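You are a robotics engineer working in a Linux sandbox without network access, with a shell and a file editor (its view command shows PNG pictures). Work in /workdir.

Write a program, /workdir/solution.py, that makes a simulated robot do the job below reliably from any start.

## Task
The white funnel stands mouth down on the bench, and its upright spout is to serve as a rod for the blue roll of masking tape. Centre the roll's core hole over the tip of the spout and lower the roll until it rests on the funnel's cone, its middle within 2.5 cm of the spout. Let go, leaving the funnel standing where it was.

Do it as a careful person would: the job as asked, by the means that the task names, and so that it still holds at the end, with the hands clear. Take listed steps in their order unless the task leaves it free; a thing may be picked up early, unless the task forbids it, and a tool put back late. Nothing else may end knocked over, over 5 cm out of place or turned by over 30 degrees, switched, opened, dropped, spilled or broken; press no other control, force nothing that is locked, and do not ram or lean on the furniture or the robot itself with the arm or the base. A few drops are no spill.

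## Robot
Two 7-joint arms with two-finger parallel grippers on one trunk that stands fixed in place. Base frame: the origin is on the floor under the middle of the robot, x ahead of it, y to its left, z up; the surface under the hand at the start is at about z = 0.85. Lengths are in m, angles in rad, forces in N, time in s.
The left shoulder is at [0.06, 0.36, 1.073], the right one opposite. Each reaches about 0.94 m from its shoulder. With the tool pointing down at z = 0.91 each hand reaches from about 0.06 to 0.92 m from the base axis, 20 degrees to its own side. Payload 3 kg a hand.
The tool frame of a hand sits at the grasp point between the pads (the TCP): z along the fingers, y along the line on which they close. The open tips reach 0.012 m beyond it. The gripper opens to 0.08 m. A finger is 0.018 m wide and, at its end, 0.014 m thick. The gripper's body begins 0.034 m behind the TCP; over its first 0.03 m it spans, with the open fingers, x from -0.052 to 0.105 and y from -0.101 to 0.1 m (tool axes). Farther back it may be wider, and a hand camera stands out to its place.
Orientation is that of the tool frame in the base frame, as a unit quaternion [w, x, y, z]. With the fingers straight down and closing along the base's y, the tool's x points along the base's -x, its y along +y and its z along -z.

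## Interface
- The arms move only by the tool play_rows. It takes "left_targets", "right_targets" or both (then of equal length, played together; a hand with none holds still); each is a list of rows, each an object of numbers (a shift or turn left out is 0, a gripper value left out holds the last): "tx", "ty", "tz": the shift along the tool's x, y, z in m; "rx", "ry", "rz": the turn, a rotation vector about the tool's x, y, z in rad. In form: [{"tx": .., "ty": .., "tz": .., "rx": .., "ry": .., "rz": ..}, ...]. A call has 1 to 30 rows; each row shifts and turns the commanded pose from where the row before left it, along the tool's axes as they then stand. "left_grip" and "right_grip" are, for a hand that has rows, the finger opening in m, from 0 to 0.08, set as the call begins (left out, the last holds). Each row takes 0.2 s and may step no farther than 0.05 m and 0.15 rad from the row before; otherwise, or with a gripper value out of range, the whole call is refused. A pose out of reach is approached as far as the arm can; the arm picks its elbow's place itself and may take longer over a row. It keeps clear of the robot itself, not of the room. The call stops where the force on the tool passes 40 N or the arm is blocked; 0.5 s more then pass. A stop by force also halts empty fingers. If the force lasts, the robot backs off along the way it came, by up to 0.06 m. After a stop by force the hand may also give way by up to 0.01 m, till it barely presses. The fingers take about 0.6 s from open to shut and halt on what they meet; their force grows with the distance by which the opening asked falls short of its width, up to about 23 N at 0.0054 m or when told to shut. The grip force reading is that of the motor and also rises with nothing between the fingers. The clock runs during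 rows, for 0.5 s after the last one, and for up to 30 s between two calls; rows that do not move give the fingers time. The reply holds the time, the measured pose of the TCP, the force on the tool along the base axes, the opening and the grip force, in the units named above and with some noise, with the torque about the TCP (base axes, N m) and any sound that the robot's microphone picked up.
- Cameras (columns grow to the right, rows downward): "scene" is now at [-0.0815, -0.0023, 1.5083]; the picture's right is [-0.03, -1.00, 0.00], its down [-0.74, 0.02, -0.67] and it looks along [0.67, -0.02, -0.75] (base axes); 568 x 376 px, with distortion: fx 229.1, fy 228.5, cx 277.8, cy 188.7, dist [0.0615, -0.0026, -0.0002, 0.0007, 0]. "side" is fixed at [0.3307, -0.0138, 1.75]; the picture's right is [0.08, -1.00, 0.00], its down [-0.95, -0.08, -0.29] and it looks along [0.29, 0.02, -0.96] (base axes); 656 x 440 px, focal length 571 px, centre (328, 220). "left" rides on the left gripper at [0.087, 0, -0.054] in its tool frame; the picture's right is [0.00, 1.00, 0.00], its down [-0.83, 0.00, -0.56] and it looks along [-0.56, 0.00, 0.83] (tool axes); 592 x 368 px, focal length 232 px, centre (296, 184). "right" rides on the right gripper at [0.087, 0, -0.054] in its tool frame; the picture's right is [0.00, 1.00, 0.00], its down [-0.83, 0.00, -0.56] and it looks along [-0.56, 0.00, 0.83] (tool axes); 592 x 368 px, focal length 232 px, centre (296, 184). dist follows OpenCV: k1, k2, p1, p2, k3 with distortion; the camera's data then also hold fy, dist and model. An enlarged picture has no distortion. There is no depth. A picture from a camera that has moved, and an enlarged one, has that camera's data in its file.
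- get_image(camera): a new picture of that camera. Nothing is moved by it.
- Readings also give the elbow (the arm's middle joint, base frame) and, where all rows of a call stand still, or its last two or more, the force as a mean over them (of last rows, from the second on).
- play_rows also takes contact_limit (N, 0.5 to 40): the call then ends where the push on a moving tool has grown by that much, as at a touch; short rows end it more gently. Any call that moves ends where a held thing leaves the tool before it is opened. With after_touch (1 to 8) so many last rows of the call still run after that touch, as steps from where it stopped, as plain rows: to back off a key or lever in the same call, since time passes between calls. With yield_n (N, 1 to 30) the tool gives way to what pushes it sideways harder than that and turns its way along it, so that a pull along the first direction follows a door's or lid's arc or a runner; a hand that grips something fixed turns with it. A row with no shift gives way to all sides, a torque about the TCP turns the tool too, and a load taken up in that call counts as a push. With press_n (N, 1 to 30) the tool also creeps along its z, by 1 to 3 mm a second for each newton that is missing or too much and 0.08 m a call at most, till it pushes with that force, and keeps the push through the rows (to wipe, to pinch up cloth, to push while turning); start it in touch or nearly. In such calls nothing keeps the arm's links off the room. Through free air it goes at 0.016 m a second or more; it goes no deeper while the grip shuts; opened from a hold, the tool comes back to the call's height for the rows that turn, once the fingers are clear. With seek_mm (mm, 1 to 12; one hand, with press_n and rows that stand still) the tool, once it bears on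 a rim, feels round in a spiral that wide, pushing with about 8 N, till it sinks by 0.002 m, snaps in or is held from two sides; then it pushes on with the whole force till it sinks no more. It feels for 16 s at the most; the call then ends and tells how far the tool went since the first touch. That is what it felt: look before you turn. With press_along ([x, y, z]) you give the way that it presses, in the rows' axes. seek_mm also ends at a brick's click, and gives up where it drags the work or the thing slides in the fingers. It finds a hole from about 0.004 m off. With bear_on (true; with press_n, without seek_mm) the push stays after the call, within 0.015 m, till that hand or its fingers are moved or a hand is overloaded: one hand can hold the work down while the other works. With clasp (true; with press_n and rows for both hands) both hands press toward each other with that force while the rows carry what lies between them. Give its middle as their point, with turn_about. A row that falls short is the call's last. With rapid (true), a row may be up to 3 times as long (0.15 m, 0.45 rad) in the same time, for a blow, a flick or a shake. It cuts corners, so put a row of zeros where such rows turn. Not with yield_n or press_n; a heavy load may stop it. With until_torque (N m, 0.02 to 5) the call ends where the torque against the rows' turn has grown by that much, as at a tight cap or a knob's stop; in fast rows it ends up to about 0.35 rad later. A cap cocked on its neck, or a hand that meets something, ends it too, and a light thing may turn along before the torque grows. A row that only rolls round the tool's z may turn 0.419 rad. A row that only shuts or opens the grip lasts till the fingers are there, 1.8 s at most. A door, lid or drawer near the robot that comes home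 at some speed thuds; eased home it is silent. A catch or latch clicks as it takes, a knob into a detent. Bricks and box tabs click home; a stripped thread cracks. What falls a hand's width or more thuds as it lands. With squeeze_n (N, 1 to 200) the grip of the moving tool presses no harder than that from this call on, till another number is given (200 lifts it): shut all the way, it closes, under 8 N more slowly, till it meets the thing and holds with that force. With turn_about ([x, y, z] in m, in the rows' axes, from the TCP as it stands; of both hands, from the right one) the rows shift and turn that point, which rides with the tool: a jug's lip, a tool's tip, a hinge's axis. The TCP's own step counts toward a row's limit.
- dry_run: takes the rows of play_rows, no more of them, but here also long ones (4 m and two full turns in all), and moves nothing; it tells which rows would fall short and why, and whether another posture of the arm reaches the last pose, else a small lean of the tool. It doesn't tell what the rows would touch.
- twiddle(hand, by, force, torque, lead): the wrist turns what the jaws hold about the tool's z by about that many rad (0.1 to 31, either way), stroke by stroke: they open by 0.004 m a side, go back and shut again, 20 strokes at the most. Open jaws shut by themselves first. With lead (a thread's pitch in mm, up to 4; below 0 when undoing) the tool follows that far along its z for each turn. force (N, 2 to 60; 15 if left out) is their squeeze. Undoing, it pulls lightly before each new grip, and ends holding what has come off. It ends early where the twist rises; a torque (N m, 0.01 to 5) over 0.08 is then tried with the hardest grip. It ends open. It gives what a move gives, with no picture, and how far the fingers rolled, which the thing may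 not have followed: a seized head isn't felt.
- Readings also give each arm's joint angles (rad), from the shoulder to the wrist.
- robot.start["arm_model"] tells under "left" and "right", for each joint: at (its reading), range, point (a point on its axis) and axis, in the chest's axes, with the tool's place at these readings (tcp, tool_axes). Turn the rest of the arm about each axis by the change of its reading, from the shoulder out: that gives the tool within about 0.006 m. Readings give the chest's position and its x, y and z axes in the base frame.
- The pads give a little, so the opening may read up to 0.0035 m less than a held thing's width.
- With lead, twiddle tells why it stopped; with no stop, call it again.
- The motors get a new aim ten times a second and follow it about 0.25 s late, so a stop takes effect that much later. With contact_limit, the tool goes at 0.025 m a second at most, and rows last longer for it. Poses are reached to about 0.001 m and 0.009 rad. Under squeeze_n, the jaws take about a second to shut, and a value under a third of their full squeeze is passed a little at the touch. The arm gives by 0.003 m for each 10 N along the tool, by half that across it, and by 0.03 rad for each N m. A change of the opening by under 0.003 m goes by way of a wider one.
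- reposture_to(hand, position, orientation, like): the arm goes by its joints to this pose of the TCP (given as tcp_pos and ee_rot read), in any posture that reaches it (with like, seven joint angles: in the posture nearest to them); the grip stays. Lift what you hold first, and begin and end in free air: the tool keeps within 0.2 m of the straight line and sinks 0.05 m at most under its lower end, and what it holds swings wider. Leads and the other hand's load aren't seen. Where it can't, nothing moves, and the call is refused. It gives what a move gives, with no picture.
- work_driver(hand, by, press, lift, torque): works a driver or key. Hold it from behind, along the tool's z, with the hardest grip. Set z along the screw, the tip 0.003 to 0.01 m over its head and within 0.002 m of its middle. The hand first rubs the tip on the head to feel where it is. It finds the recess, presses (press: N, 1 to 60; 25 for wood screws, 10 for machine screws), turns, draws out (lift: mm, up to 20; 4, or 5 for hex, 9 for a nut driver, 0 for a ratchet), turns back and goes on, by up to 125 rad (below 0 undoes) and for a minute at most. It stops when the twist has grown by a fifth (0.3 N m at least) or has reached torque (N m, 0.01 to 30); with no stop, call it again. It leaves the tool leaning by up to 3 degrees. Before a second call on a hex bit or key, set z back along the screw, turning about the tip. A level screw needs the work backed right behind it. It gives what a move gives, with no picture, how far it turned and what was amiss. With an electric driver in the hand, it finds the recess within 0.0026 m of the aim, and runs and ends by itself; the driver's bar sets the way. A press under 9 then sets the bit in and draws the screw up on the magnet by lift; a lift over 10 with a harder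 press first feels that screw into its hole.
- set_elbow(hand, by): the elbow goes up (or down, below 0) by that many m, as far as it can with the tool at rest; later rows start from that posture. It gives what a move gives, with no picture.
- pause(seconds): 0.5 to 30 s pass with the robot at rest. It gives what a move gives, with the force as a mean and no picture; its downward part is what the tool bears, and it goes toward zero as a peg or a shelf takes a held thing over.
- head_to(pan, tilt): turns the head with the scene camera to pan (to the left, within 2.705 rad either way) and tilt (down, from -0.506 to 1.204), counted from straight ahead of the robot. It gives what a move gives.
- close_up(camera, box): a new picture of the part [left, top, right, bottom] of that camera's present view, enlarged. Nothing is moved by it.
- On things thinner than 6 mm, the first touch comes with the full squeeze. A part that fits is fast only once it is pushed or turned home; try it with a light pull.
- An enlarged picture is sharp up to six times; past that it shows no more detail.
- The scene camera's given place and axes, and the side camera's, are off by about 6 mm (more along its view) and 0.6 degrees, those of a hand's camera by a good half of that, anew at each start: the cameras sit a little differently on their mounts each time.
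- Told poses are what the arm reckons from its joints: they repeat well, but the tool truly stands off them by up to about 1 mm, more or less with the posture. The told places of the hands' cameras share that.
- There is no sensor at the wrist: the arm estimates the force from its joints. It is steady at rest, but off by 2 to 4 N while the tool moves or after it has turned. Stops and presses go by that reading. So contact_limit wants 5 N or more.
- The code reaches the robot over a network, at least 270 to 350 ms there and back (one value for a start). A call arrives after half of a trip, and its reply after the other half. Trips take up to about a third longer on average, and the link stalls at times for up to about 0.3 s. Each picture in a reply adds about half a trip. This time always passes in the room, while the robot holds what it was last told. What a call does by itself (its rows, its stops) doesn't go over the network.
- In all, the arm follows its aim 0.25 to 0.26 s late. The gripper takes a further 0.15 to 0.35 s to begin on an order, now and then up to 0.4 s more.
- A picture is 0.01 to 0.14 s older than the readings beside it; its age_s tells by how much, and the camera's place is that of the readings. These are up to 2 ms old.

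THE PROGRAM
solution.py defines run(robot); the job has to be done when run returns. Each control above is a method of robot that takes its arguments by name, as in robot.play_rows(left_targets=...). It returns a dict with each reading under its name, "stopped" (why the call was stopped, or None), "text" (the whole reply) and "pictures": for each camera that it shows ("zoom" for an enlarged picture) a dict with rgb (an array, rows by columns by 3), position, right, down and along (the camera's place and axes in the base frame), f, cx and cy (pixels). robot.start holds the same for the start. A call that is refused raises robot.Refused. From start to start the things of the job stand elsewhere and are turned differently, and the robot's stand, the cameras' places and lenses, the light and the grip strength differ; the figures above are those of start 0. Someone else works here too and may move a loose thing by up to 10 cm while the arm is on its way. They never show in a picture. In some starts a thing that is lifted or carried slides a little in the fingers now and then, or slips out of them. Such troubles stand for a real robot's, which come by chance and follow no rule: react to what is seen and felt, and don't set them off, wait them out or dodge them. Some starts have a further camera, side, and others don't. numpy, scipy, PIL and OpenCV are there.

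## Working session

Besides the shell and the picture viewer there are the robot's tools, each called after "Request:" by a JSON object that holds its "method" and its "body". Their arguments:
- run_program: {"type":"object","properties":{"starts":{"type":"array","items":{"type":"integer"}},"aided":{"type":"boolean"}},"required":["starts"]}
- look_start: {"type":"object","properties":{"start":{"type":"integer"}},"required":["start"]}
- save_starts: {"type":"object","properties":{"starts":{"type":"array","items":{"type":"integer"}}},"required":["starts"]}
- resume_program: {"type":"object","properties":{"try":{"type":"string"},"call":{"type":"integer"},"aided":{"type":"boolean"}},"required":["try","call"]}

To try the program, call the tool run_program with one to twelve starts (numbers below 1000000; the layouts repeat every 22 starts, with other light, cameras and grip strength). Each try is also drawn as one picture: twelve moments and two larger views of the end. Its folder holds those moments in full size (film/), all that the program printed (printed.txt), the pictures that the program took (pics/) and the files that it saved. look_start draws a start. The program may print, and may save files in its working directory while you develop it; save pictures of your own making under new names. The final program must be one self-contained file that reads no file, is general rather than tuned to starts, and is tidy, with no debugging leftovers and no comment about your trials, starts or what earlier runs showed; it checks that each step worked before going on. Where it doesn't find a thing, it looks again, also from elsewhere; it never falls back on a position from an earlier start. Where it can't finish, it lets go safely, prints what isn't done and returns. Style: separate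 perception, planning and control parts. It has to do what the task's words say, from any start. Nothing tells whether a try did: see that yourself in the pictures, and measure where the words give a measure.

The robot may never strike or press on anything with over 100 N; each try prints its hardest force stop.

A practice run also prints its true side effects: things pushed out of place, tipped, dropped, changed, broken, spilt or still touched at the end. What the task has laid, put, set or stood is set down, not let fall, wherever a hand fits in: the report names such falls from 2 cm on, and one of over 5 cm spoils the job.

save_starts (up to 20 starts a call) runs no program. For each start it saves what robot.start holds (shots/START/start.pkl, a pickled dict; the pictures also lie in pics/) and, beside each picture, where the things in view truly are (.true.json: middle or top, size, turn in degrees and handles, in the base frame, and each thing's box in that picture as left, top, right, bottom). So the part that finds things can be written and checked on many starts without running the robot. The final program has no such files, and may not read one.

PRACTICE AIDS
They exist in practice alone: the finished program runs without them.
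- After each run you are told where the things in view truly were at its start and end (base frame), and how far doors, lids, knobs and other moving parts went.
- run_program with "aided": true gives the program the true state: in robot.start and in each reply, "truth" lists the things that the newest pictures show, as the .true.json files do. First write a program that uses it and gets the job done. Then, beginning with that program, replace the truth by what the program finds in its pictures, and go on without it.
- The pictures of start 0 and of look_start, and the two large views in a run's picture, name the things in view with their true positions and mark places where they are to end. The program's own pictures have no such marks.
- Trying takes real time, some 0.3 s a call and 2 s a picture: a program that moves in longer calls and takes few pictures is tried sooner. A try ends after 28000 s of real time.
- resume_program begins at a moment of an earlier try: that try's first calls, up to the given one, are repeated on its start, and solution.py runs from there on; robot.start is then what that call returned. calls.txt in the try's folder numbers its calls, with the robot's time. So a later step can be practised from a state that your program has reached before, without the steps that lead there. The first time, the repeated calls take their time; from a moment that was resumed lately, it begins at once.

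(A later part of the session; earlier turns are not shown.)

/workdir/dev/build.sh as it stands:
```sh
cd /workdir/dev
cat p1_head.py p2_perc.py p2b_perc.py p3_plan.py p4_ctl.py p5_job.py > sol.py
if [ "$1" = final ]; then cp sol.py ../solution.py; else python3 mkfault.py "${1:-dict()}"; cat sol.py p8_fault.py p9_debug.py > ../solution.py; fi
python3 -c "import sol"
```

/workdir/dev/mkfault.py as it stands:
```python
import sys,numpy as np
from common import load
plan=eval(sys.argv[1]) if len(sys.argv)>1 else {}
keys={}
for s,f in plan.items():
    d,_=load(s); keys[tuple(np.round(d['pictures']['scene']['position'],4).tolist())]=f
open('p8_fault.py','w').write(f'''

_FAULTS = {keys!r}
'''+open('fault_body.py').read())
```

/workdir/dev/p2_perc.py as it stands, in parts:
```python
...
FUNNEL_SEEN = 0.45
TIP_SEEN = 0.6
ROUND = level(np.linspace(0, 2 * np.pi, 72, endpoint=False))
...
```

```bash
cd /workdir/dev && sed -i 's/^TIP_SEEN = 0.6$/TIP_SEEN = 0.65/' p2_perc.py && sh build.sh final && sed -n 1,470p ../solution.py
```

```text
"""Thread the blue roll of masking tape onto the spout of the upturned white funnel.

The roll is wider than the gripper opens, so one hand pinches its wall. The hand
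leans along the wall, which lets the spout rise past the gripper's body as the
roll comes down. Both things are found by fitting their outlines to pictures.
"""
from contextlib import suppress
from dataclasses import dataclass

import cv2
import numpy as np
from scipy.ndimage import map_coordinates
from scipy.spatial.distance import cdist
from scipy.spatial.transform import Rotation

HANDS = ("left", "right")
UP = np.array([0.0, 0.0, 1.0])
BENCH_Z = 0.85
SEARCH_AREA = ((0.30, 1.15), (-0.95, 0.95))

ROLL_RADIUS = 0.0563
ROLL_BLUE_RADIUS = 0.0413       # where the blue tape meets the cardboard core
ROLL_HOLE_RADIUS = 0.038
ROLL_HEIGHT = 0.025
LYING_Z = BENCH_Z + ROLL_HEIGHT / 2

# The funnel's profile, as (radius, height over the bench).
RIM = (0.0575, 0.006)
NECK = (0.0085, 0.072)
TIP = (0.0058, 0.125)
TIP_BORE = 0.0043
CONE_SLOPE = (RIM[0] - NECK[0]) / (NECK[1] - RIM[1])
TIP_Z = BENCH_Z + TIP[1]
SEAT_Z = LYING_Z + RIM[1] + (RIM[0] - ROLL_HOLE_RADIUS) / CONE_SLOPE


# ---------------------------------------------------------------- geometry

def norm(v):
    return float(np.linalg.norm(v))


def unit(v):
    return v / np.maximum(np.linalg.norm(v, axis=-1, keepdims=True), 1e-12)


def level(angle):
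    """Horizontal unit vectors at these angles from the base's x."""
    return np.stack([np.cos(angle), np.sin(angle), np.zeros_like(angle)], axis=-1)


def bearing(v):
    return np.arctan2(v[..., 1], v[..., 0])


def at_height(point, z):
    return np.array([point[0], point[1], z])


def gap(a, b):
    """Distance between two points as seen from above."""
    return norm((a - b)[:2])


def rotation(rotvec):
    return cv2.Rodrigues(np.asarray(rotvec, float))[0]


def turn_onto(a, b):
    """The smallest rotation that takes unit vector a to unit vector b."""
    axis = np.cross(a, b)
    return rotation(unit(axis) * np.arctan2(norm(axis), a @ b))


@dataclass
class Pose:
    """A tool pose; the columns of rot are the tool's axes."""
    pos: np.ndarray
    rot: np.ndarray

    def shifted(self, by):
        return Pose(self.pos + by, self.rot)

    def at_height(self, z):
        return Pose(at_height(self.pos, z), self.rot)


@dataclass
class Roll:
    """The roll's middle and the direction of its axis."""
    centre: np.ndarray
    axis: np.ndarray

    @property
    def tilt(self):
        return float(np.arccos(min(1.0, abs(self.axis[2]))))

    def lies_flat(self, slack):
        return self.tilt < 0.06 and abs(self.centre[2] - LYING_Z) < slack

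    def settled(self, slack):
        """Exactly flat on the bench if it is so within the slack, else as it is."""
        return Roll(at_height(self.centre, LYING_Z), UP) if self.lies_flat(slack) else self

    def relative_to(self, pose):
        return Roll(pose.rot.T @ (self.centre - pose.pos), pose.rot.T @ self.axis)

    def carried_by(self, pose):
        return Roll(pose.pos + pose.rot @ self.centre, pose.rot @ self.axis)


# -------------------------------------------------------------- perception

ROLL_SEEN = 0.52                # least support for which a fit counts
FUNNEL_SEEN = 0.45
TIP_SEEN = 0.65
ROUND = level(np.linspace(0, 2 * np.pi, 72, endpoint=False))


class Picture:
    """A picture with its camera model and the colour maps that the finders use."""

    def __init__(self, data):
        self.position = np.array(data["position"], float)
        self.axes = np.array([data["right"], data["down"], data["along"]], float)
        self.focal = np.array([data["f"], data.get("fy", data["f"])])
        self.middle = np.array([data["cx"], data["cy"]]) - 0.5
        self.dist = np.array(data.get("dist", np.zeros(5)), float)
        rgb = cv2.GaussianBlur(np.asarray(data["rgb"], np.float32), (0, 0), 0.7)
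        red, green, blue = np.moveaxis(rgb, 2, 0)
        self.blue_excess = blue - red
        self.blueness = (blue - red) / (blue + red + 12)
        self.whiteness = rgb.min(axis=2)
        self.log_whiteness = 60 * np.log(self.whiteness + 10)
        self.saturation = 1 - (self.whiteness + 6) / (rgb.max(axis=2) + 6)
        self.coloured = (np.ptp(rgb, axis=2) > 40) & (self.saturation > 0.3)
        self.floor = red > 1.7 * green

    def project(self, points):
        local = (points - self.position) @ self.axes.T
        xy = local[..., :2] / np.maximum(local[..., 2:], 1e-4)
        r2 = np.minimum((xy ** 2).sum(axis=-1, keepdims=True), 4.0)
        return self.middle + self.focal * xy * (1 + self.dist[0] * r2 + self.dist[1] * r2 ** 2)

    def rays(self, pixels):
        xy = ((pixels - self.middle) / self.focal).reshape(-1, 1, 2)
        xy = cv2.undistortPoints(xy, np.eye(3), self.dist).reshape(-1, 2)
        return unit(np.c_[xy, np.ones(len(xy))] @ self.axes)

    def shows(self, pixels):
        rows, columns = self.whiteness.shape
        return ((pixels >= 2) & (pixels <= [columns - 3, rows - 3])).all(axis=-1)


def sample(image, pixels):
    return map_coordinates(image, [pixels[..., 1], pixels[..., 0]], order=1, mode="nearest")


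def find_edges(image, pixels, normals, reach):
    """Along each normal, the offset and size of the steepest fall in the image."""
    steps = np.arange(-np.ceil(reach) - 1, np.ceil(reach) + 1.1, 0.5)
    profile = sample(image, pixels[:, None] + steps[:, None] * normals[:, None])
    fall, steps = profile[:, :-2] - profile[:, 2:], steps[1:-1]
    weighted = fall * (1 - 0.4 * np.abs(steps) / steps[-1])
    best = weighted[:, 1:-1].argmax(axis=1) + 1
    before, peak, after = (fall[np.arange(len(best)), best + k] for k in (-1, 0, 1))
    between = 0.25 * (after - before) / np.maximum(2 * peak - before - after, 1e-6)
    is_peak = (peak >= before) & (peak >= after)
    return steps[best] + np.clip(between, -0.25, 0.25), peak * is_peak


def fit_outline(picture, image, outline, guess, reach):
    """Fit outline(values) -> (points, outward directions, in use) to edges of the image.

    Returns the values and, for each point, whether it is in view and lies on an edge.
    """
    values = np.array(guess, float)
    for window in np.maximum(reach * np.array([1, 0.8, 0.6, 0.45, 0.35]), 2.5):
        points, outward, used = outline(values)
        pixels = picture.project(points)
        normals = unit(picture.project(points + 1e-4 * outward) - pixels)
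        in_view = used & picture.shows(pixels)
        offsets, sizes = find_edges(image, pixels, normals, window)
        found = in_view & (sizes > 3.0)
        if found.sum() < 10:
            return values, in_view, np.zeros_like(found)
        moved = [picture.project(outline(values + 1e-5 * step)[0]) - pixels
                 for step in np.eye(len(values))]
        slopes = np.stack([(m * normals).sum(axis=1) for m in moved], axis=1) / 1e-5
        found &= np.abs(slopes).max(axis=1) < 3e4
        change = np.zeros(len(values))
        for scale in np.geomspace(window, 0.2 * window, 6):
            weights = found / (1 + ((offsets - slopes @ change) / scale) ** 2) ** 2
            weighted = slopes.T * weights
            change = np.linalg.solve(weighted @ slopes + 10 * np.eye(len(values)),
                                     weighted @ offsets)
        values += change
    return values, in_view, found & (np.abs(offsets - slopes @ change) < np.clip(0.25 * reach, 1, 2))


def across(tangents, points, outward, eye):
    """Directions that cross an outline squarely, as seen from the eye."""
    normals = unit(np.cross(tangents, points - eye))
    return normals * np.sign((normals * outward).sum(axis=-1, keepdims=True))


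def pixels_for(picture, point, length):
    return length * picture.focal[0] / max((point - picture.position) @ picture.axes[2], 0.03)


def plane_grid(area, z, step):
    x, y = np.meshgrid(np.arange(*area[0], step), np.arange(*area[1], step))
    return np.c_[x.ravel(), y.ravel(), np.full(x.size, z)]


def best_places(places, scores, least, count=4):
    """The highest-scoring places that lie well apart."""
    chosen = []
    while len(chosen) < count and len(scores) and scores.max() > least:
        chosen.append(places[scores.argmax()])
        apart = np.linalg.norm(places - chosen[-1], axis=1) > 0.04
        places, scores = places[apart], scores[apart]
    return chosen


def ring_outline(centre, axis, inner, outer, eye):
    """The inner, then the outer border of a flat ring."""
    radial = ROUND @ turn_onto(UP, axis).T
    points = centre + np.r_[inner * radial, outer * radial]
    outward = np.r_[-radial, radial]
    outward = across(np.cross(axis, outward), points, outward, eye)
    return points, outward, np.ones(len(points), bool)


def roll_outline(roll, eye):
    """The borders of the blue on the roll's upper face."""
    face = roll.centre + roll.axis * ROLL_HEIGHT / 2
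    return ring_outline(face, roll.axis, ROLL_BLUE_RADIUS, ROLL_RADIUS, eye)


def fit_roll(picture, guess, slack=0.008, freedom=5):
    """Refine a roll in x and y, then z, then tilt, as far as freedom (2, 3 or 5) allows.

    Returns it with its support: the share of its outline that the picture bears out.
    """
    frame = turn_onto(UP, guess.axis)

    def shaped(values):
        v = np.r_[values, np.zeros(5 - freedom)]
        return Roll(guess.centre + v[:3], frame @ unit(np.array([v[3], v[4], 1.0])))

    values, in_view, on_edge = fit_outline(
        picture, picture.blue_excess, lambda v: roll_outline(shaped(v), picture.position),
        np.zeros(freedom), pixels_for(picture, guess.centre, slack))
    core, outer = (hit.sum() / max(seen.sum(), 0.6 * len(ROUND))
                   for hit, seen in zip(np.split(on_edge, 2), np.split(in_view, 2)))
    return shaped(values), 0.65 * core + 0.35 * outer


def flat_roll_guesses(picture):
    """Places on the bench where a blue ring surrounds something that isn't blue."""
    tops = plane_grid(SEARCH_AREA, BENCH_Z + ROLL_HEIGHT, 0.005)

    def blue_share(radius, every):
        pixels = picture.project(tops[:, None] + radius * ROUND[::every])
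        return ((sample(picture.blueness, pixels) > 0.2) & picture.shows(pixels)).mean(axis=1)

    band = (ROLL_RADIUS + ROLL_BLUE_RADIUS) / 2
    tops = tops[blue_share(band, 18) >= 0.5]
    scores = blue_share(band, 3) - blue_share(0.85 * ROLL_HOLE_RADIUS, 3)
    return [Roll(top - UP * ROLL_HEIGHT / 2, UP) for top in best_places(tops, scores, 0.5)]


def tilted_roll_guesses(picture):
    """For each hole in the blue, the two rolls whose core would look like it."""
    mask = (picture.blueness > 0.2).astype(np.uint8)
    contours, nesting = cv2.findContours(mask, cv2.RETR_CCOMP, cv2.CHAIN_APPROX_NONE)
    holes = [c for k, c in enumerate(contours) if nesting[0, k, 3] >= 0 and cv2.contourArea(c) > 60]
    guesses = []
    for hole in sorted(holes, key=cv2.contourArea)[-4:]:
        rays = picture.rays(hole[:, 0].astype(float))
        first, second = np.triu_indices(3)
        cone = np.zeros((3, 3))
        terms = rays[:, first] * rays[:, second]
        cone[first, second] = np.linalg.svd(terms, full_matrices=False)[2][-1]
        cone += cone.T
        (low, middle, high), vectors = np.linalg.eigh(-cone * np.sign(np.linalg.det(cone)))
        if not low < 0 < middle:
            continue
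        for sign in (1, -1):
            axis = unit(vectors @ [np.sqrt(middle - low), 0, sign * np.sqrt(high - middle)])
            axis *= -np.sign(axis @ rays[0])
            circle = rays / -(rays @ axis)[:, None]
            centre = np.linalg.solve(cone, axis)
            centre /= -(centre @ axis)
            scale = ROLL_BLUE_RADIUS / np.linalg.norm(circle - centre, axis=1).mean()
            guesses.append(Roll(picture.position + scale * centre - axis * ROLL_HEIGHT / 2, axis))
    return [guess for guess in guesses if could_rest(guess)]


def could_rest(roll):
    lowest = (roll.centre[2] - ROLL_RADIUS * np.sin(roll.tilt)
              - ROLL_HEIGHT / 2 * np.cos(roll.tilt))
    return -0.03 < lowest - BENCH_Z < 0.08 and roll.axis[2] > -0.2


def blue_wall_share(picture, roll):
    """How much of the outer wall that faces the camera is in fact blue."""
    radial = ROUND @ turn_onto(UP, roll.axis).T
    facing = radial[np.argsort(radial @ (roll.centre - picture.position))[:12]]
    wall = roll.centre + (ROLL_RADIUS - 0.002) * facing
    return (sample(picture.blueness, picture.project(wall)) > 0.15).mean()


def locate_roll(pictures, *hints):
    """The roll and the picture that shows it best, or (None, None)."""
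    fits = [(0.0, None, None)]
    for picture in pictures:
        for guesses, freedom, favour in ((flat_roll_guesses(picture), 3, 1.1),
                                         ([*tilted_roll_guesses(picture), *hints], 5, 1.0)):
            for roll, support in (fit_roll(picture, g, freedom=freedom) for g in guesses):
                if support > ROLL_SEEN and could_rest(roll):
                    merit = favour * support * (2 + blue_wall_share(picture, roll))
                    fits.append((merit / norm(roll.centre - picture.position) ** 0.3, roll, picture))
    return max(fits, key=lambda fit: fit[0])[1:]


def find_clutter(picture, roll):
    """Points on the coloured things that lie round the roll."""
    area = [(middle - 0.25, middle + 0.25) for middle in roll.centre[:2]]
    points = plane_grid(area, BENCH_Z + 0.02, 0.01)
    pixels = picture.project(points)
    taken = sample(np.float32(picture.coloured & ~picture.floor), pixels) > 0.9
    past_roll = np.cross(unit(points - picture.position), roll.centre - picture.position)
    on_roll = np.linalg.norm(past_roll, axis=1) < ROLL_RADIUS + 0.008
    return points[taken & picture.shows(pixels) & ~on_roll] + 0.01 * UP


def funnel_outline(feet, eye):
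    """Silhouettes of funnels that stand at feet (n by 3): rim, cone and spout."""
    feet = feet[:, None]
    to_eye = eye - feet
    away, above = np.linalg.norm(to_eye[..., :2], axis=-1), to_eye[..., 2]
    graze = np.arccos(np.clip((RIM[0] - CONE_SLOPE * (above - RIM[1])) / (away + 1e-6), -1, 1))
    part = np.tile(np.linspace(0.1, 0.9, 6), 2)
    side = np.repeat([1.0, -1.0], 6)

    def flank(angle, low, high):
        radial = level(bearing(to_eye) + angle * side)
        start, end = (feet + r * radial + z * UP for r, z in (low, high))
        return start + part[:, None] * (end - start), end - start, radial

    around = graze * np.linspace(-0.97, 0.97, 36)
    radial = level(bearing(to_eye) + around)
    far_side = (away * np.cos(around) < RIM[0])[..., None]
    rim = feet + RIM[0] * radial + far_side * RIM[1] * UP, np.cross(UP, radial), radial
    pieces = rim, flank(graze, RIM, NECK), flank(np.pi / 2, NECK, TIP)
    points, tangents, outward = (np.concatenate(p, axis=1) for p in zip(*pieces))
    spout_z = NECK[1] + part * (TIP[1] - NECK[1])
    used = np.concatenate([np.ones(around.shape, bool), (graze < 2.7) & (part > 0),
                           away * spout_z > 1.1 * RIM[0] * (above - spout_z)], axis=1)
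    return points, across(tangents, points, outward, eye), used


def fit_funnel(picture, guess, slack=0.008):
    """Refine the middle of the funnel's mouth; returns it with its support."""
    def outline(values):
        x, y, bloom = values
        feet = np.array([[x, y, BENCH_Z]])
        points, outward, used = (p[0] for p in funnel_outline(feet, picture.position))
        return points + bloom * outward, outward, used

    values, in_view, on_edge = fit_outline(picture, picture.log_whiteness, outline,
                                           [*guess[:2], 0.0], pixels_for(picture, guess, slack))
    right_size = abs(values[2]) < 0.005
    return at_height(values, BENCH_Z), right_size * on_edge.sum() / max(in_view.sum(), 30)


def funnel_contrast(picture, feet):
    """How far a funnel at each of these places would be white against a darker ground."""
    points, outward, used = funnel_outline(feet, picture.position)
    inner, outer = (picture.project(points + by * outward) for by in (-0.005, 0.008))
    light, dark = sample(picture.whiteness, inner), sample(picture.whiteness, outer)
    contrast = np.clip((light - dark) / (0.3 * light + 1), 0, 1)
    contrast *= (sample(picture.saturation, inner) < 0.3) & picture.shows(outer)
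    return (contrast * used).sum(axis=1) / used.sum(axis=1)


def find_funnels(picture):
    """Every (foot, support) of a funnel that the picture shows."""
    feet = plane_grid(SEARCH_AREA, BENCH_Z, 0.007)
    pixels = picture.project(feet[:, None] + 0.7 * RIM[0] * ROUND[::12] + RIM[1] * UP)
    pale = ((sample(picture.whiteness, pixels) > np.percentile(picture.whiteness, 55))
            & (sample(picture.saturation, pixels) < 0.3) & picture.shows(pixels))
    feet = feet[pale.mean(axis=1) > 0.6]
    guesses = best_places(feet, funnel_contrast(picture, feet), 0.5)
    return [fit_funnel(picture, guess) for guess in guesses]


def locate_funnel(pictures):
    """The funnel's foot on which the pictures agree best, or None."""
    fits = [(foot, support * funnel_contrast(picture, foot[None])[0], norm(foot - picture.position))
            for picture in pictures for foot, support in find_funnels(picture)]
    fits = [fit for fit in fits if fit[1] > FUNNEL_SEEN]
    if not fits:
        return None
    feet, supports, ranges = (np.array(column) for column in zip(*fits))
    together = np.linalg.norm(feet[:, None] - feet, axis=2) < 0.05
    group = together[(together @ supports ** 2).argmax()]
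    return np.average(feet[group], axis=0, weights=(supports / ranges ** 2)[group] ** 2)


def locate_tip(picture, foot):
    """The funnel's foot, from an even lip round a dark bore near the expected place, or None."""
    tips = plane_grid([(middle - 0.025, middle + 0.025) for middle in foot[:2]], TIP_Z, 0.0005)
    bore, lip = (sample(picture.log_whiteness, picture.project(tips[:, None] + radius * ROUND[::4]))
                 for radius in (0.7 * TIP_BORE, (TIP_BORE + TIP[0]) / 2))
    scores = np.tanh((lip - bore) / 12).mean(axis=1) - 0.02 * lip.std(axis=1)
    return at_height(tips[scores.argmax()], BENCH_Z) if scores.max() > TIP_SEEN else None


class HandCamera:
    """A hand camera's mount, with its error learnt from views of the roll on the bench."""

    SHIFT, TURN = 0.004, 0.006  # the errors to be expected

    def __init__(self, tool, picture):
        self.place = tool.rot.T @ (picture.position - tool.pos)
        self.axes = picture.axes @ tool.rot
        self.forget()

    def forget(self):
        self.error = np.zeros(6)
        self.sightings = []
        self.calibrated = False

    def tool_pose(self, picture):
        rot = Rotation.from_matrix(picture.axes.T @ self.axes).as_matrix()
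        return Pose(picture.position - rot @ self.place, rot)

    def correct(self, picture, tool):
        picture.position = picture.position + tool.rot @ self.error[:3]
        picture.axes = picture.axes @ rotation(tool.rot @ self.error[3:]).T

    def learn(self, tool, roll):
        """Take in one more sighting of the flat, unmoved roll; returns the roll, corrected."""
        sight = roll.relative_to(tool).centre - self.place
        effect = tool.rot @ np.c_[np.eye(3), np.cross(np.eye(3), sight).T]
        along = unit(tool.rot @ sight)
        weight = (np.eye(3) - 0.85 * np.outer(along, along)) / (0.0004 + 0.001 * norm(sight))
        self.sightings.append((roll.centre - effect @ self.error, effect, weight))
        prior = np.diag(np.repeat([1 / self.SHIFT, 1 / self.TURN], 3))
        rows, values = [np.c_[prior, np.zeros((6, 2))]], [np.zeros(6)]
        for seen, effect, weight in self.sightings:
            rows.append(weight @ np.c_[effect, -np.eye(3, 2)])
            values.append(weight @ (LYING_Z * UP - seen))
        solution = np.linalg.lstsq(np.vstack(rows), np.concatenate(values), rcond=None)[0]
        self.error = solution[:6]
        return Roll(at_height(solution[6:], LYING_Z), UP)


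# ---------------------------------------------------------------- planning

LEAN = np.radians(50)           # of the fingers from the vertical, camera uppermost
USABLE_LEAN = np.radians([46, 62])
TRAVEL_Z = TIP_Z + 0.06
PINCH_RADIUS = 0.0465           # from the roll's axis to the TCP
PINCH_HEIGHT = 0.0065           # of the TCP over the roll's middle
PINCH_BEHIND = 0.002            # centres the slanting pads on the wall
FINGER_CORNER = np.array([-0.009, 0.024, 0.012])    # lowest outer corner, pinching the wall
```

```bash
cd /workdir/dev && sleep 2 && sed -n '462,$p' ../solution.py | head -345
```

```text
# ---------------------------------------------------------------- planning

LEAN = np.radians(50)           # of the fingers from the vertical, camera uppermost
USABLE_LEAN = np.radians([46, 62])
TRAVEL_Z = TIP_Z + 0.06
PINCH_RADIUS = 0.0465           # from the roll's axis to the TCP
PINCH_HEIGHT = 0.0065           # of the TCP over the roll's middle
PINCH_BEHIND = 0.002            # centres the slanting pads on the wall
FINGER_CORNER = np.array([-0.009, 0.024, 0.012])    # lowest outer corner, pinching the wall
FINGER_PLAY = 0.002             # room that the inner finger needs in order to open
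MOST_DIP = 12                   # degrees
OUTWARD_TURNS = np.radians(np.arange(15, 136, 15))


def tool_rot(heading, lean=LEAN):
    """Fingers leaning toward the heading and closing along a level line."""
    ahead = level(heading)
    z = np.sin(lean) * ahead - np.cos(lean) * UP
    x = np.cos(lean) * ahead + np.sin(lean) * UP
    return np.c_[x, np.cross(z, x), z]


def pinch_pose(roll, heading, side):
    """The pose that pinches the wall, with the roll's middle on this side of the tool's y."""
    tilt, rot = turn_onto(UP, roll.axis), tool_rot(heading)
    offset = PINCH_HEIGHT * UP - PINCH_BEHIND * level(heading) - side * PINCH_RADIUS * rot[:, 1]
    return Pose(roll.centre + tilt @ offset, tilt @ rot)


def levelled_axis(held):
    """The direction in the tool that can be set upright and is nearest to the held roll's axis."""
    lean = np.arctan2(held.axis[0], -held.axis[2])
    return rotation([0.0, lean - np.clip(lean, *USABLE_LEAN), 0.0]) @ held.axis


def hold_is_usable(held):
    """Whether a roll held like this can be brought level enough to go over the spout."""
    return norm(levelled_axis(held) - held.axis) < 0.2 and abs(held.axis[1]) < 0.3


def carry_pose(held, centre, heading, axis=UP):
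    """The pose that gives the held roll this middle and, as nearly as it can, this axis."""
    rot = tool_rot(heading)
    rot = turn_onto(rot @ levelled_axis(held), axis) @ rot
    return Pose(centre - rot @ held.centre, rot)


def peek_pose(held, eye, foot, heading):
    """The travelling pose in which the camera at eye sees the spout's tip through the core."""
    pose = carry_pose(held, at_height(foot, TRAVEL_Z), heading)
    past_finger = at_height(foot, TRAVEL_Z) + 0.008 * level(heading)
    sight = past_finger - (pose.pos + pose.rot @ eye)
    seen = past_finger + sight * (TIP_Z - TRAVEL_Z) / sight[2]
    return pose.shifted(at_height(foot, TIP_Z) - seen)


def aside_pose(arm, held, foot, heading):
    """A travelling pose along the bench from the funnel, which leaves the funnel in view."""
    def cost(pose):
        behind_roll = np.sign(held.centre[1]) * (foot - pose.pos) @ pose.rot[:, 1] > 0.15
        return arm.cost(pose) + 2 * behind_roll

    return min((carry_pose(held, at_height(foot, TRAVEL_Z) + [0.0, dy, 0.0], heading)
                for dy in (0.23, -0.23)), key=cost)


def seat_pose(held, foot, heading):
    """The pose in which the roll's free side lies on the cone and the inner finger just clears it.

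    The finger keeps the pinched side up, so the free side is dipped toward its final
    height; the roll then settles nearly level when it is let go.
    """
    side = np.sign(held.centre[1])
    to_pinch = -side * tool_rot(heading)[:, 1]
    for dip in np.radians(np.arange(0, MOST_DIP + 1, 2)):
        axis = np.cos(dip) * UP - np.sin(dip) * to_pinch
        pose = carry_pose(held, np.zeros(3), heading, axis)
        finger = pose.pos + pose.rot @ (FINGER_CORNER * [1, side, 1])
        edge = -turn_onto(UP, axis) @ (ROLL_HOLE_RADIUS * to_pinch + ROLL_HEIGHT / 2 * UP)
        span = (finger - edge) @ to_pinch - FINGER_PLAY
        radius = (span + CONE_SLOPE * (finger[2] - edge[2])) / 2
        if radius > ROLL_HOLE_RADIUS - 0.001:
            break
    radius = min(radius, ROLL_HOLE_RADIUS)
    touch = foot - radius * to_pinch + (RIM[1] + (RIM[0] - radius) / CONE_SLOPE) * UP
    return pose.shifted(touch - edge)


def view_pose(point, heading, back=0.12):
    """A pose at travelling height from which the hand camera sees the point."""
    return Pose(at_height(point - back * level(heading), TRAVEL_Z), tool_rot(heading))


def first_view_pose(arm, roll, heading):
    """An upright view from across the pinch's heading, which shows up the camera's error."""
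    place = roll.centre - 0.12 * level(arm.heading(roll.centre, 0))
    return Pose(at_height(place, TRAVEL_Z + 0.03), tool_rot(heading + 1.8 * arm.outward, 0.0))


def park_pose(arm):
    """High up and out of the other arm's way, with the camera on the bench."""
    return Pose(arm.shoulder + [0.34, 0.06 * arm.outward, 0.30], tool_rot(2.3 * arm.outward, 0.0))


def funnel_points(foot):
    profile = np.r_[np.linspace(RIM, NECK, 5), np.linspace(NECK, TIP, 4)]
    return np.concatenate([foot + r * ROUND[::6] + z * UP for r, z in profile])


class Arm:
    """One arm's kinematics, to judge how comfortable and clear a pose is."""

    # Balls that cover the gripper, its camera and the wrist: tool x, y, z and radius.
    HAND = np.array([[0, y, -0.065, 0.038] for y in (-0.075, -0.04, 0, 0.04, 0.075)]
                    + [[0.087, 0, -0.06, 0.035], [0, 0, -0.14, 0.055], [0, 0, -0.21, 0.06]])
    FINGERS = np.array([[0, y, -0.005, 0.012] for y in (-0.028, 0.028)])

    def __init__(self, start, hand):
        model = start["arm_model"][hand]
        chest, axes = np.array(start["chest position"]), np.array(start["chest axes"])
        self.name = hand
        self.outward = 1 if hand == "left" else -1
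        self.zero = np.array(model["at"])
        self.low, self.high = np.array(model["range"]).T
        self.points = chest + np.array(model["point"]) @ axes
        self.axes = unit(np.array(model["axis"]) @ axes)
        self.tool = Pose(chest + np.array(model["tcp"]) @ axes,
                         (np.array(model["tool_axes"]) @ axes).T)
        self.shoulder = self.points[0]

    def heading(self, point, turn):
        """The way from the shoulder to the point, turned toward the arm's own side."""
        return bearing(point - self.shoulder) + self.outward * turn

    def forward(self, joints):
        rot, shift, points, axes = np.eye(3), np.zeros(3), [], []
        for point, axis, angle in zip(self.points, self.axes, joints - self.zero):
            points.append(rot @ point + shift)
            axes.append(rot @ axis)
            rot = rot @ rotation(axis * angle)
            shift = points[-1] - rot @ point
        tool = Pose(rot @ self.tool.pos + shift, rot @ self.tool.rot)
        return tool, np.array(points), np.array(axes)

    def solve(self, pose):
        """Elbow-up joint angles that reach the pose, or None."""
        swing = -self.outward * bearing(pose.pos - self.shoulder)
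        joints = np.array([swing + 0.2, 0.6, 0.0, 1.8, -1.2, 1.0, -1.0])
        for _ in range(25):
            tool, points, axes = self.forward(joints)
            turn = cv2.Rodrigues(pose.rot @ tool.rot.T)[0].ravel()
            miss = np.r_[pose.pos - tool.pos, 0.3 * turn]
            if norm(miss) < 0.001:
                return joints
            slopes = np.c_[np.cross(axes, tool.pos - points), 0.3 * axes].T
            slopes[:, 2] = 0
            step = slopes.T @ np.linalg.solve(slopes @ slopes.T + 2e-4 * np.eye(6), miss)
            joints = np.clip(joints + step / max(1, np.abs(step).max() / 0.4), self.low, self.high)
        return None

    def cost(self, pose, funnel=(), clutter=()):
        """Low for an easy, clear posture; infinite for one out of reach or in collision."""
        joints = self.solve(pose)
        if joints is None:
            return np.inf
        _, points, axes = self.forward(joints)
        forearm = np.r_[np.linspace(points[3], points[5], 5),
                        points[5] + np.outer([-0.08, 0.08], axes[5])]
        balls = np.r_[self.FINGERS, self.HAND]
        centres = np.r_[pose.pos + balls[:, :3] @ pose.rot.T, forearm]
        radii = np.r_[balls[:, 3], np.full(len(forearm), 0.06)]
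        off_funnel, off_clutter = (
            (cdist(centres, things).min(axis=1) - radii).min() if len(things) else 1.0
            for things in (funnel, clutter))
        over_bench = (centres[:, 2] - radii)[len(self.FINGERS):].min() - BENCH_Z
        to_limit = np.minimum(joints - self.low, self.high - joints).min()
        elbow_bend, wrist_bend = joints[3], joints[5]
        if over_bench < 0.005 or off_funnel < 0.005 or to_limit < 0.1 or elbow_bend < 0.7:
            return np.inf
        wishes = ((3, over_bench, 0.02), (3, off_funnel, 0.06), (1, off_funnel, 0.2),
                  (0.7, off_clutter, 0.02), (3, to_limit, 0.5), (2, elbow_bend - 0.7, 1.0),
                  (3, wrist_bend, 0.6))
        return sum(weight * max(0, 1 - has / wanted) ** 2 for weight, has, wanted in wishes)


@dataclass
class Pinch:
    """A way to hold the roll: which hand, which side of it and which heading."""
    cost: float
    hand: str
    side: int
    heading: float


def best_pinch(arm, roll, side, funnel=(), clutter=(), blocked=()):
    """The best heading for a roll that lies, or is to lie, like this."""
    options = []
    for turn in OUTWARD_TURNS:
        heading = arm.heading(roll.centre, turn)
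        pose = pinch_pose(roll, heading, side)
        cost = 0.4 * (turn - 1.1) ** 2 + arm.cost(pose, funnel, clutter)
        if np.isfinite(cost):
            cost += 0.5 * arm.cost(view_pose(pose.pos, heading))
            cost += 3 * abs(pose.pos[0] - roll.centre[0])
            cost += 3 * sum(gap(pose.pos, place) < 0.03 for place in blocked)
        options.append(Pinch(cost, arm.name, side, heading))
    return min(options, key=lambda pinch: pinch.cost)


def seated_roll(foot):
    return Roll(at_height(foot, SEAT_Z), UP)


def plan_seating(arm, side, foot):
    return best_pinch(arm, seated_roll(foot), side)


def plan_pinch(arms, roll, foot, clutter, blocked):
    """The pinch that serves best at the roll and, if any can, at the funnel; or None."""
    def whole_cost(pinch):
        return pinch.cost + min(plan_seating(arms[pinch.hand], pinch.side, foot).cost, 20)

    best = min((best_pinch(arm, roll, side, funnel_points(foot), clutter, blocked)
                for arm in arms.values() for side in (1, -1)), key=whole_cost)
    return best if np.isfinite(best.cost) else None


def plan_rest(origin, foot, clutter, hand_over):
    """A free place for the roll: near where it lay or, to hand it over, where both arms reach."""
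    places = np.linspace(origin, [origin[0], 0.0, origin[2]], 12)
    places = places[np.abs(places[:, 1] - origin[1]) < 0.18]
    free = cdist(places[:, :2], foot[None, :2])[:, 0] > ROLL_RADIUS + RIM[0] + 0.03
    if len(clutter):
        free &= cdist(places[:, :2], clutter[:, :2]).min(axis=1) > ROLL_RADIUS + 0.005
    place = places[free][-1 if hand_over else 0] if free.any() else origin
    return at_height(place, LYING_Z)


# ----------------------------------------------------------------- control

ATTEMPTS = 16
READY_OPENING = 0.042
FULL_OPENING = 0.08
MOST_OFFSET = 0.024             # of the seated roll's middle from the spout

# Where to look from next: the head's pan, and the hands' shift ahead, inward and down.
SEARCH_VIEWS = ((0.0, 0.0, 0.0, 0.0), (0.4, 0.18, 0.2, 0.15), (-0.4, 0.3, 0.05, 0.15))


class Setback(Exception):
    """A step did not work; the job may be taken up afresh."""


class Impasse(Exception):
    """The job cannot be finished."""


def rows_between(start, goal, step, turn_step=0.13):
    """Rows along the straight way between two poses, easing in and out."""
    turn = Rotation.from_matrix(start.rot.T @ goal.rot).as_rotvec()
    shift = goal.pos - start.pos
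    count = int(np.ceil(max(norm(shift) / step, norm(turn) / turn_step, 1e-6)))
    shares = np.r_[0.3, 0.7, np.ones(count - 2), 0.7, 0.3] if count > 1 else np.ones(1)
    rows, rot = [], start.rot
    for share in shares / shares.sum():
        values = np.r_[rot.T @ shift, turn] * share
        rows.append(dict(zip(("tx", "ty", "tz", "rx", "ry", "rz"), values.tolist())))
        rot = rot @ rotation(turn * share)
    return rows


class Hand:
    """Moves one hand, takes its pictures and keeps its latest readings."""

    def __init__(self, robot, name):
        self.robot, self.name = robot, name
        self.read(robot.start)
        self.grip = self.opening
        self.camera = HandCamera(self.pose, Picture(robot.start["pictures"][name]))

    def read(self, reply):
        w, x, y, z = reply[f"{self.name}_ee_rot"]
        self.pose = Pose(np.array(reply[f"{self.name}_tcp_pos"], float),
                         Rotation.from_quat([x, y, z, w]).as_matrix())
        self.opening = reply[f"{self.name}_opening"]

    @property
    def holding(self):
        return self.grip == 0 and self.opening > 0.004

    def play(self, rows, grip=None, **options):
        """Play the rows; returns why they were stopped, or None."""
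        if grip is not None:
            self.grip = options[f"{self.name}_grip"] = float(np.clip(grip, 0, 0.08))
        for first in range(0, len(rows), 30):
            options[f"{self.name}_targets"] = rows[first:first + 30]
            reply = self.robot.play_rows(**options)
            self.read(reply)
            if reply["stopped"]:
                return reply["stopped"]
        return None

    def move(self, *goals, step=0.04, **options):
        """Go through the poses in free air, and make sure of having arrived."""
        rows = [row for start, goal in zip((self.pose, *goals), goals)
                for row in rows_between(start, goal, step)]
        stopped = self.play(rows, **options)
        if stopped or norm(self.pose.pos - goals[-1].pos) > 0.01:
            raise Setback(stopped or f"the {self.name} hand fell short of its goal")

    def feel_toward(self, goal, step, force):
        """Go slowly down to the pose or a touch; returns the height that is left.

        The force reading wanders, so an early stop counts only if it comes again.
        """
        left = self.pose.pos[2] - goal.pos[2]
        for _ in range(4):
            stopped = self.play(rows_between(self.pose, goal, step), contact_limit=force)
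            before, left = left, self.pose.pos[2] - goal.pos[2]
            if not stopped or left < 0.007 or before - left < 0.002:
                break
        return left

    def rise(self):
        """Straight up to travelling height, going on if a dropped load stops the rows."""
        for _ in range(3):
            if self.pose.pos[2] < TRAVEL_Z - 0.005:
                self.play(rows_between(self.pose, self.pose.at_height(TRAVEL_Z), 0.02))
        if self.pose.pos[2] < TRAVEL_Z - 0.02:
            raise Impasse(f"the {self.name} hand cannot rise clear")

        self.play([{"tz": 0.0}] * 4, grip=opening)

    def picture(self):
        picture = Picture(self.robot.get_image(camera=self.name)["pictures"][self.name])
        self.pose = self.camera.tool_pose(picture)
        self.camera.correct(picture, self.pose)
        return picture


class Job:
    """The steps of the job, and what is known of the roll and the funnel between them."""

    def __init__(self, robot):
```

```bash
cd /workdir/dev && cat p5_job.py
```

```text
class Job:
    """The steps of the job, and what is known of the roll and the funnel between them."""

    def __init__(self, robot):
        self.robot = robot
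        self.hands = {name: Hand(robot, name) for name in HANDS}
        self.arms = {name: Arm(robot.start, name) for name in HANDS}
        self.room_cameras = [name for name in robot.start["pictures"] if name not in HANDS]
        self.roll = None        # where the roll lies, or lay before it was lifted
        self.held = None        # the roll in the tool's frame
        self.foot = None        # the middle of the funnel's mouth
        self.pinch = None
        self.clutter = ()
        self.blocked = []       # places where the fingers could not get down
        self.lowered = False    # whether the roll was let go on the cone

    @property
    def hand(self):
        return self.hands[self.pinch.hand]

    @property
    def arm(self):
        return self.arms[self.pinch.hand]

    def attempt(self):
        """Do the job once through; returns how far the roll's middle is from the spout."""
        self.survey()
        if not self.roll_is_on_funnel():
            self.choose_pinch()
            self.approach_roll()
            self.pick_up()
            heading = self.carry_to_spout()
            self.thread_onto_spout(heading)
            self.lower_onto_cone(heading)
            self.let_go()
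        return self.inspect()

    def pictures(self):
        return ([hand.picture() for hand in self.hands.values()]
                + [Picture(self.robot.get_image(camera=name)["pictures"][name])
                   for name in self.room_cameras])

    def views(self):
        """Sets of pictures, first from here and then from other places of head and hands."""
        yield self.pictures()
        for pan, ahead, inward, down in SEARCH_VIEWS:
            self.robot.head_to(pan=pan, tilt=0.75)
            for name, arm in self.arms.items():
                self.hands[name].move(park_pose(arm).shifted([ahead, -inward * arm.outward, -down]))
            yield self.pictures()

    def survey(self):
        """Find the roll and the funnel."""
        hints = [] if self.foot is None else [seated_roll(self.foot)]
        self.roll, foot = None, None
        for pictures in self.views():
            if self.roll is None:
                self.roll, picture = locate_roll(pictures, *hints)
                if self.roll is not None:
                    self.clutter = find_clutter(picture, self.roll)
            if foot is None:
                foot = locate_funnel(pictures)
                self.foot = self.foot if foot is None else foot
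            if self.roll is not None and (foot is not None or self.roll_is_on_funnel()):
                return
        raise Impasse("the roll is not to be seen" if self.roll is None
                      else "no standing funnel is to be seen")

    def roll_is_on_funnel(self):
        return self.held is not None and gap(self.roll.centre, self.foot) < ROLL_HOLE_RADIUS

    def sight_roll(self, tolerance):
        """Measure the lying roll again, and make sure that it has stayed where it was."""
        picture, camera = self.hand.picture(), self.hand.camera
        roll, support = fit_roll(picture, self.roll)
        if support < ROLL_SEEN:
            roll, _ = locate_roll([picture])
        if roll is None or gap(roll.centre, self.roll.centre) > tolerance:
            raise Setback("the roll is not where it was seen before")
        if not camera.calibrated and roll.lies_flat(0.014):
            roll = camera.learn(self.hand.pose, roll)
        self.roll = roll.settled(0.003)

    def sight_funnel(self, tolerance):
        """Look with all cameras; returns whether the funnel stands elsewhere than was thought."""
        foot = locate_funnel(self.pictures())
        elsewhere = foot is not None and tolerance < gap(foot, self.foot) < 0.2
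        if elsewhere:
            self.foot = foot
        return elsewhere

    def sight_held(self):
        """Measure how the roll sits between the fingers; returns the picture."""
        picture = self.hand.picture()
        guess = self.held.carried_by(self.hand.pose)
        fits = [fit_roll(picture, Roll(guess.centre - sag * UP, guess.axis)) for sag in (0, 0.012)]
        roll, support = fit_roll(picture, max(fits, key=lambda fit: fit[1])[0], slack=0.004)
        if support < ROLL_SEEN:
            raise Setback("the roll is not to be seen between the fingers")
        self.held = roll.relative_to(self.hand.pose)
        return picture

    def check_hold(self):
        """Make sure that the roll is still held well; returns the picture."""
        if not self.hand.holding:
            raise Setback("the roll slipped out of the fingers")
        picture = self.sight_held()
        if not hold_is_usable(self.held):
            raise Setback("the roll has turned too far in the fingers")
        return picture

    def sight_tip(self):
        """Whether the spout's tip shows in the held roll's core; refines the funnel's place."""
        foot = locate_tip(self.check_hold(), self.foot)
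        if foot is not None:
            self.foot = foot
        return foot is not None

    def choose_pinch(self):
        """Settle which hand takes the roll and how, and park the other one."""
        self.roll = self.roll.settled(0.015)
        pinch = plan_pinch(self.arms, self.roll, self.foot, self.clutter, self.blocked)
        if pinch is None:
            raise Impasse("neither hand can get at the roll where it lies")
        self.pinch, self.lowered = pinch, False
        for name, hand in self.hands.items():
            if name != pinch.hand:
                hand.move(park_pose(self.arms[name]))

    def pinch_pose(self):
        return pinch_pose(self.roll, self.pinch.heading, self.pinch.side)

    def approach_roll(self):
        """Come to just above the wall, looking from two sides on the way."""
        hand, heading = self.hand, self.pinch.heading
        tolerance = 0.04
        if not hand.camera.calibrated:
            hand.camera.forget()
            hand.move(first_view_pose(self.arm, self.roll, heading), grip=FULL_OPENING)
            self.sight_roll(tolerance)
            tolerance = 0.02
        hand.move(view_pose(self.pinch_pose().pos, heading), grip=READY_OPENING)
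        self.sight_roll(tolerance)
        if self.sight_funnel(0.035):
            raise Setback("the funnel is not where it was seen before")
        goal = self.pinch_pose()
        hand.move(goal.at_height(TRAVEL_Z), goal.shifted(0.04 * self.roll.axis), step=0.03)
        self.sight_roll(0.008)

    def pick_up(self):
        """Straddle the wall, pinch it and lift the roll higher than the spout."""
        hand, goal = self.hand, self.pinch_pose()
        hand.move(goal.shifted(0.027 * self.roll.axis), contact_limit=10)
        if hand.feel_toward(goal, step=0.004, force=7) > 0.007:
            self.blocked.append(goal.pos)
            raise Setback("something stopped the fingers above the pinch")
        self.held = expected = self.roll.relative_to(hand.pose)
        self.sight_held()
        if norm(self.held.centre - expected.centre) > 0.008:
            raise Setback("the roll's wall is not between the fingers")
        hand.set_grip(0)
        if not 0.012 < hand.opening < 0.028:
            hand.camera.forget()
            hand.set_grip(READY_OPENING)
            raise Setback("the fingers did not shut on the roll's wall")
        hand.camera.calibrated = len(hand.camera.sightings) > 2
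        hand.move(hand.pose.shifted(0.04 * UP), step=0.006)
        self.check_hold()
        hand.move(hand.pose.at_height(TRAVEL_Z + 0.01), step=0.015)
        self.check_hold()

    def carry_to_spout(self):
        """Carry the roll until the spout's tip shows through the core; returns the heading."""
        hand = self.hand
        for _ in range(3):
            seating = plan_seating(self.arm, self.pinch.side, self.foot)
            if not np.isfinite(seating.cost):
                self.put_down(hand_over=True)
                raise Setback(f"the funnel is beyond the {hand.name} hand's reach")
            heading = seating.heading
            hand.move(peek_pose(self.held, hand.camera.place, self.foot, heading), step=0.03)
            if self.sight_tip():
                return heading
            hand.move(aside_pose(self.arm, self.held, self.foot, heading), step=0.03)
            self.check_hold()
            self.sight_funnel(0.0)
        raise Setback("the spout's tip does not show through the core")

    def thread_onto_spout(self, heading):
        """Centre the core over the tip, and lower the roll until the tip stands out of it."""
        centred, threaded = (carry_pose(self.held, at_height(self.foot, TIP_Z + dz), heading)
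                             for dz in (1.5 * ROLL_HEIGHT, -ROLL_HEIGHT))
        self.hand.move(centred, step=0.015)
        if self.hand.feel_toward(threaded, step=0.005, force=7) > 0.015:
            raise Setback("something stopped the roll at the spout's tip")
        if not self.sight_tip():
            raise Setback("the spout has not come up through the core")

    def lower_onto_cone(self, heading):
        """Go on down until the roll bears on the cone."""
        hand, past_seat = self.hand, 0.003
        hand.move(seat_pose(self.held, self.foot, heading).shifted(0.015 * UP), step=0.006)
        self.check_hold()
        goal = seat_pose(self.held, self.foot, heading).shifted(-past_seat * UP)
        if hand.feel_toward(goal, step=0.0012, force=5) > past_seat + 0.008:
            raise Setback("something stopped the roll above the cone")
        self.lowered = True

    def let_go(self):
        """Ease the inner finger off the cone, open a little, then wider on the way up."""
        hand = self.hand
        up_the_cone = UP - CONE_SLOPE * self.pinch.side * hand.pose.rot[:, 1]
        hand.move(hand.pose.shifted(0.002 * up_the_cone))
        hand.set_grip(max(hand.opening, 0.017) + 0.004)
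        hand.move(hand.pose.shifted(0.008 * UP), step=0.003)
        hand.move(hand.pose.shifted(0.03 * UP), step=0.006, grip=hand.opening + 0.006)
        hand.rise()

    def inspect(self):
        """Look at the result from aside; returns the roll's distance from the spout."""
        seating = plan_seating(self.arm, self.pinch.side, self.foot)
        for back in (0.12, 0.09, 0.16):
            self.hand.move(view_pose(self.foot, seating.heading, back), grip=FULL_OPENING)
            picture = self.hand.picture()
            roll, _ = locate_roll([picture], seated_roll(self.foot))
            foot = locate_tip(picture, self.foot)
            if roll is not None and foot is not None:
                if gap(roll.centre, foot) > MOST_OFFSET or roll.centre[2] > SEAT_Z + 0.02:
                    raise Setback("the roll does not rest on the cone")
                return gap(roll.centre, foot)
        raise Setback("the roll is not to be seen on the spout")

    def put_down(self, hand_over=False):
        """Set the held roll down on the bench and open."""
        hand = self.hand
        rest = Roll(plan_rest(self.roll.centre, self.foot, self.clutter, hand_over), UP)
        pinch = best_pinch(self.arm, rest, self.pinch.side, funnel_points(self.foot), self.clutter)
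        heading = pinch.heading if np.isfinite(pinch.cost) else self.pinch.heading
        goal = pinch_pose(rest, heading, self.pinch.side)
        if gap(hand.pose.pos, goal.pos) > 0.02:
            hand.rise()
            hand.move(goal.at_height(TRAVEL_Z + 0.02), step=0.03)
        hand.feel_toward(goal, step=0.005, force=8)
        hand.set_grip(READY_OPENING)

    def stand_clear(self):
        """End up empty-handed at travelling height."""
        if self.pinch is None:
            return
        hand = self.hand
        for _ in range(2):
            if hand.holding:
                with suppress(Setback):
                    self.put_down()
        if hand.holding:
            hand.feel_toward(hand.pose.at_height(LYING_Z + PINCH_HEIGHT), step=0.005, force=6)
            hand.set_grip(READY_OPENING)
        hand.rise()
        hand.set_grip(FULL_OPENING)

    def see_through(self):
        """Attempt the job until it is done; returns the roll's distance from the spout."""
        for _ in range(ATTEMPTS):
            try:
                return self.attempt()
            except (Setback, self.robot.Refused) as setback:
                print(f"Setback: {setback}.")
                self.stand_clear()
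        raise Impasse("too many setbacks")


def run(robot):
    job = Job(robot)
    try:
        offset = job.see_through()
    except (Impasse, robot.Refused) as impasse:
        with suppress(Impasse, robot.Refused):
            job.stand_clear()
        print(f"Not done: the roll is not known to rest on the funnel ({impasse}).")
        return
    outcome = "Done:" if job.lowered else "Not lowered as asked, but fallen into place:"
    print(f"{outcome} the roll rests on the cone, {1000 * offset:.0f} mm from the spout.")
```

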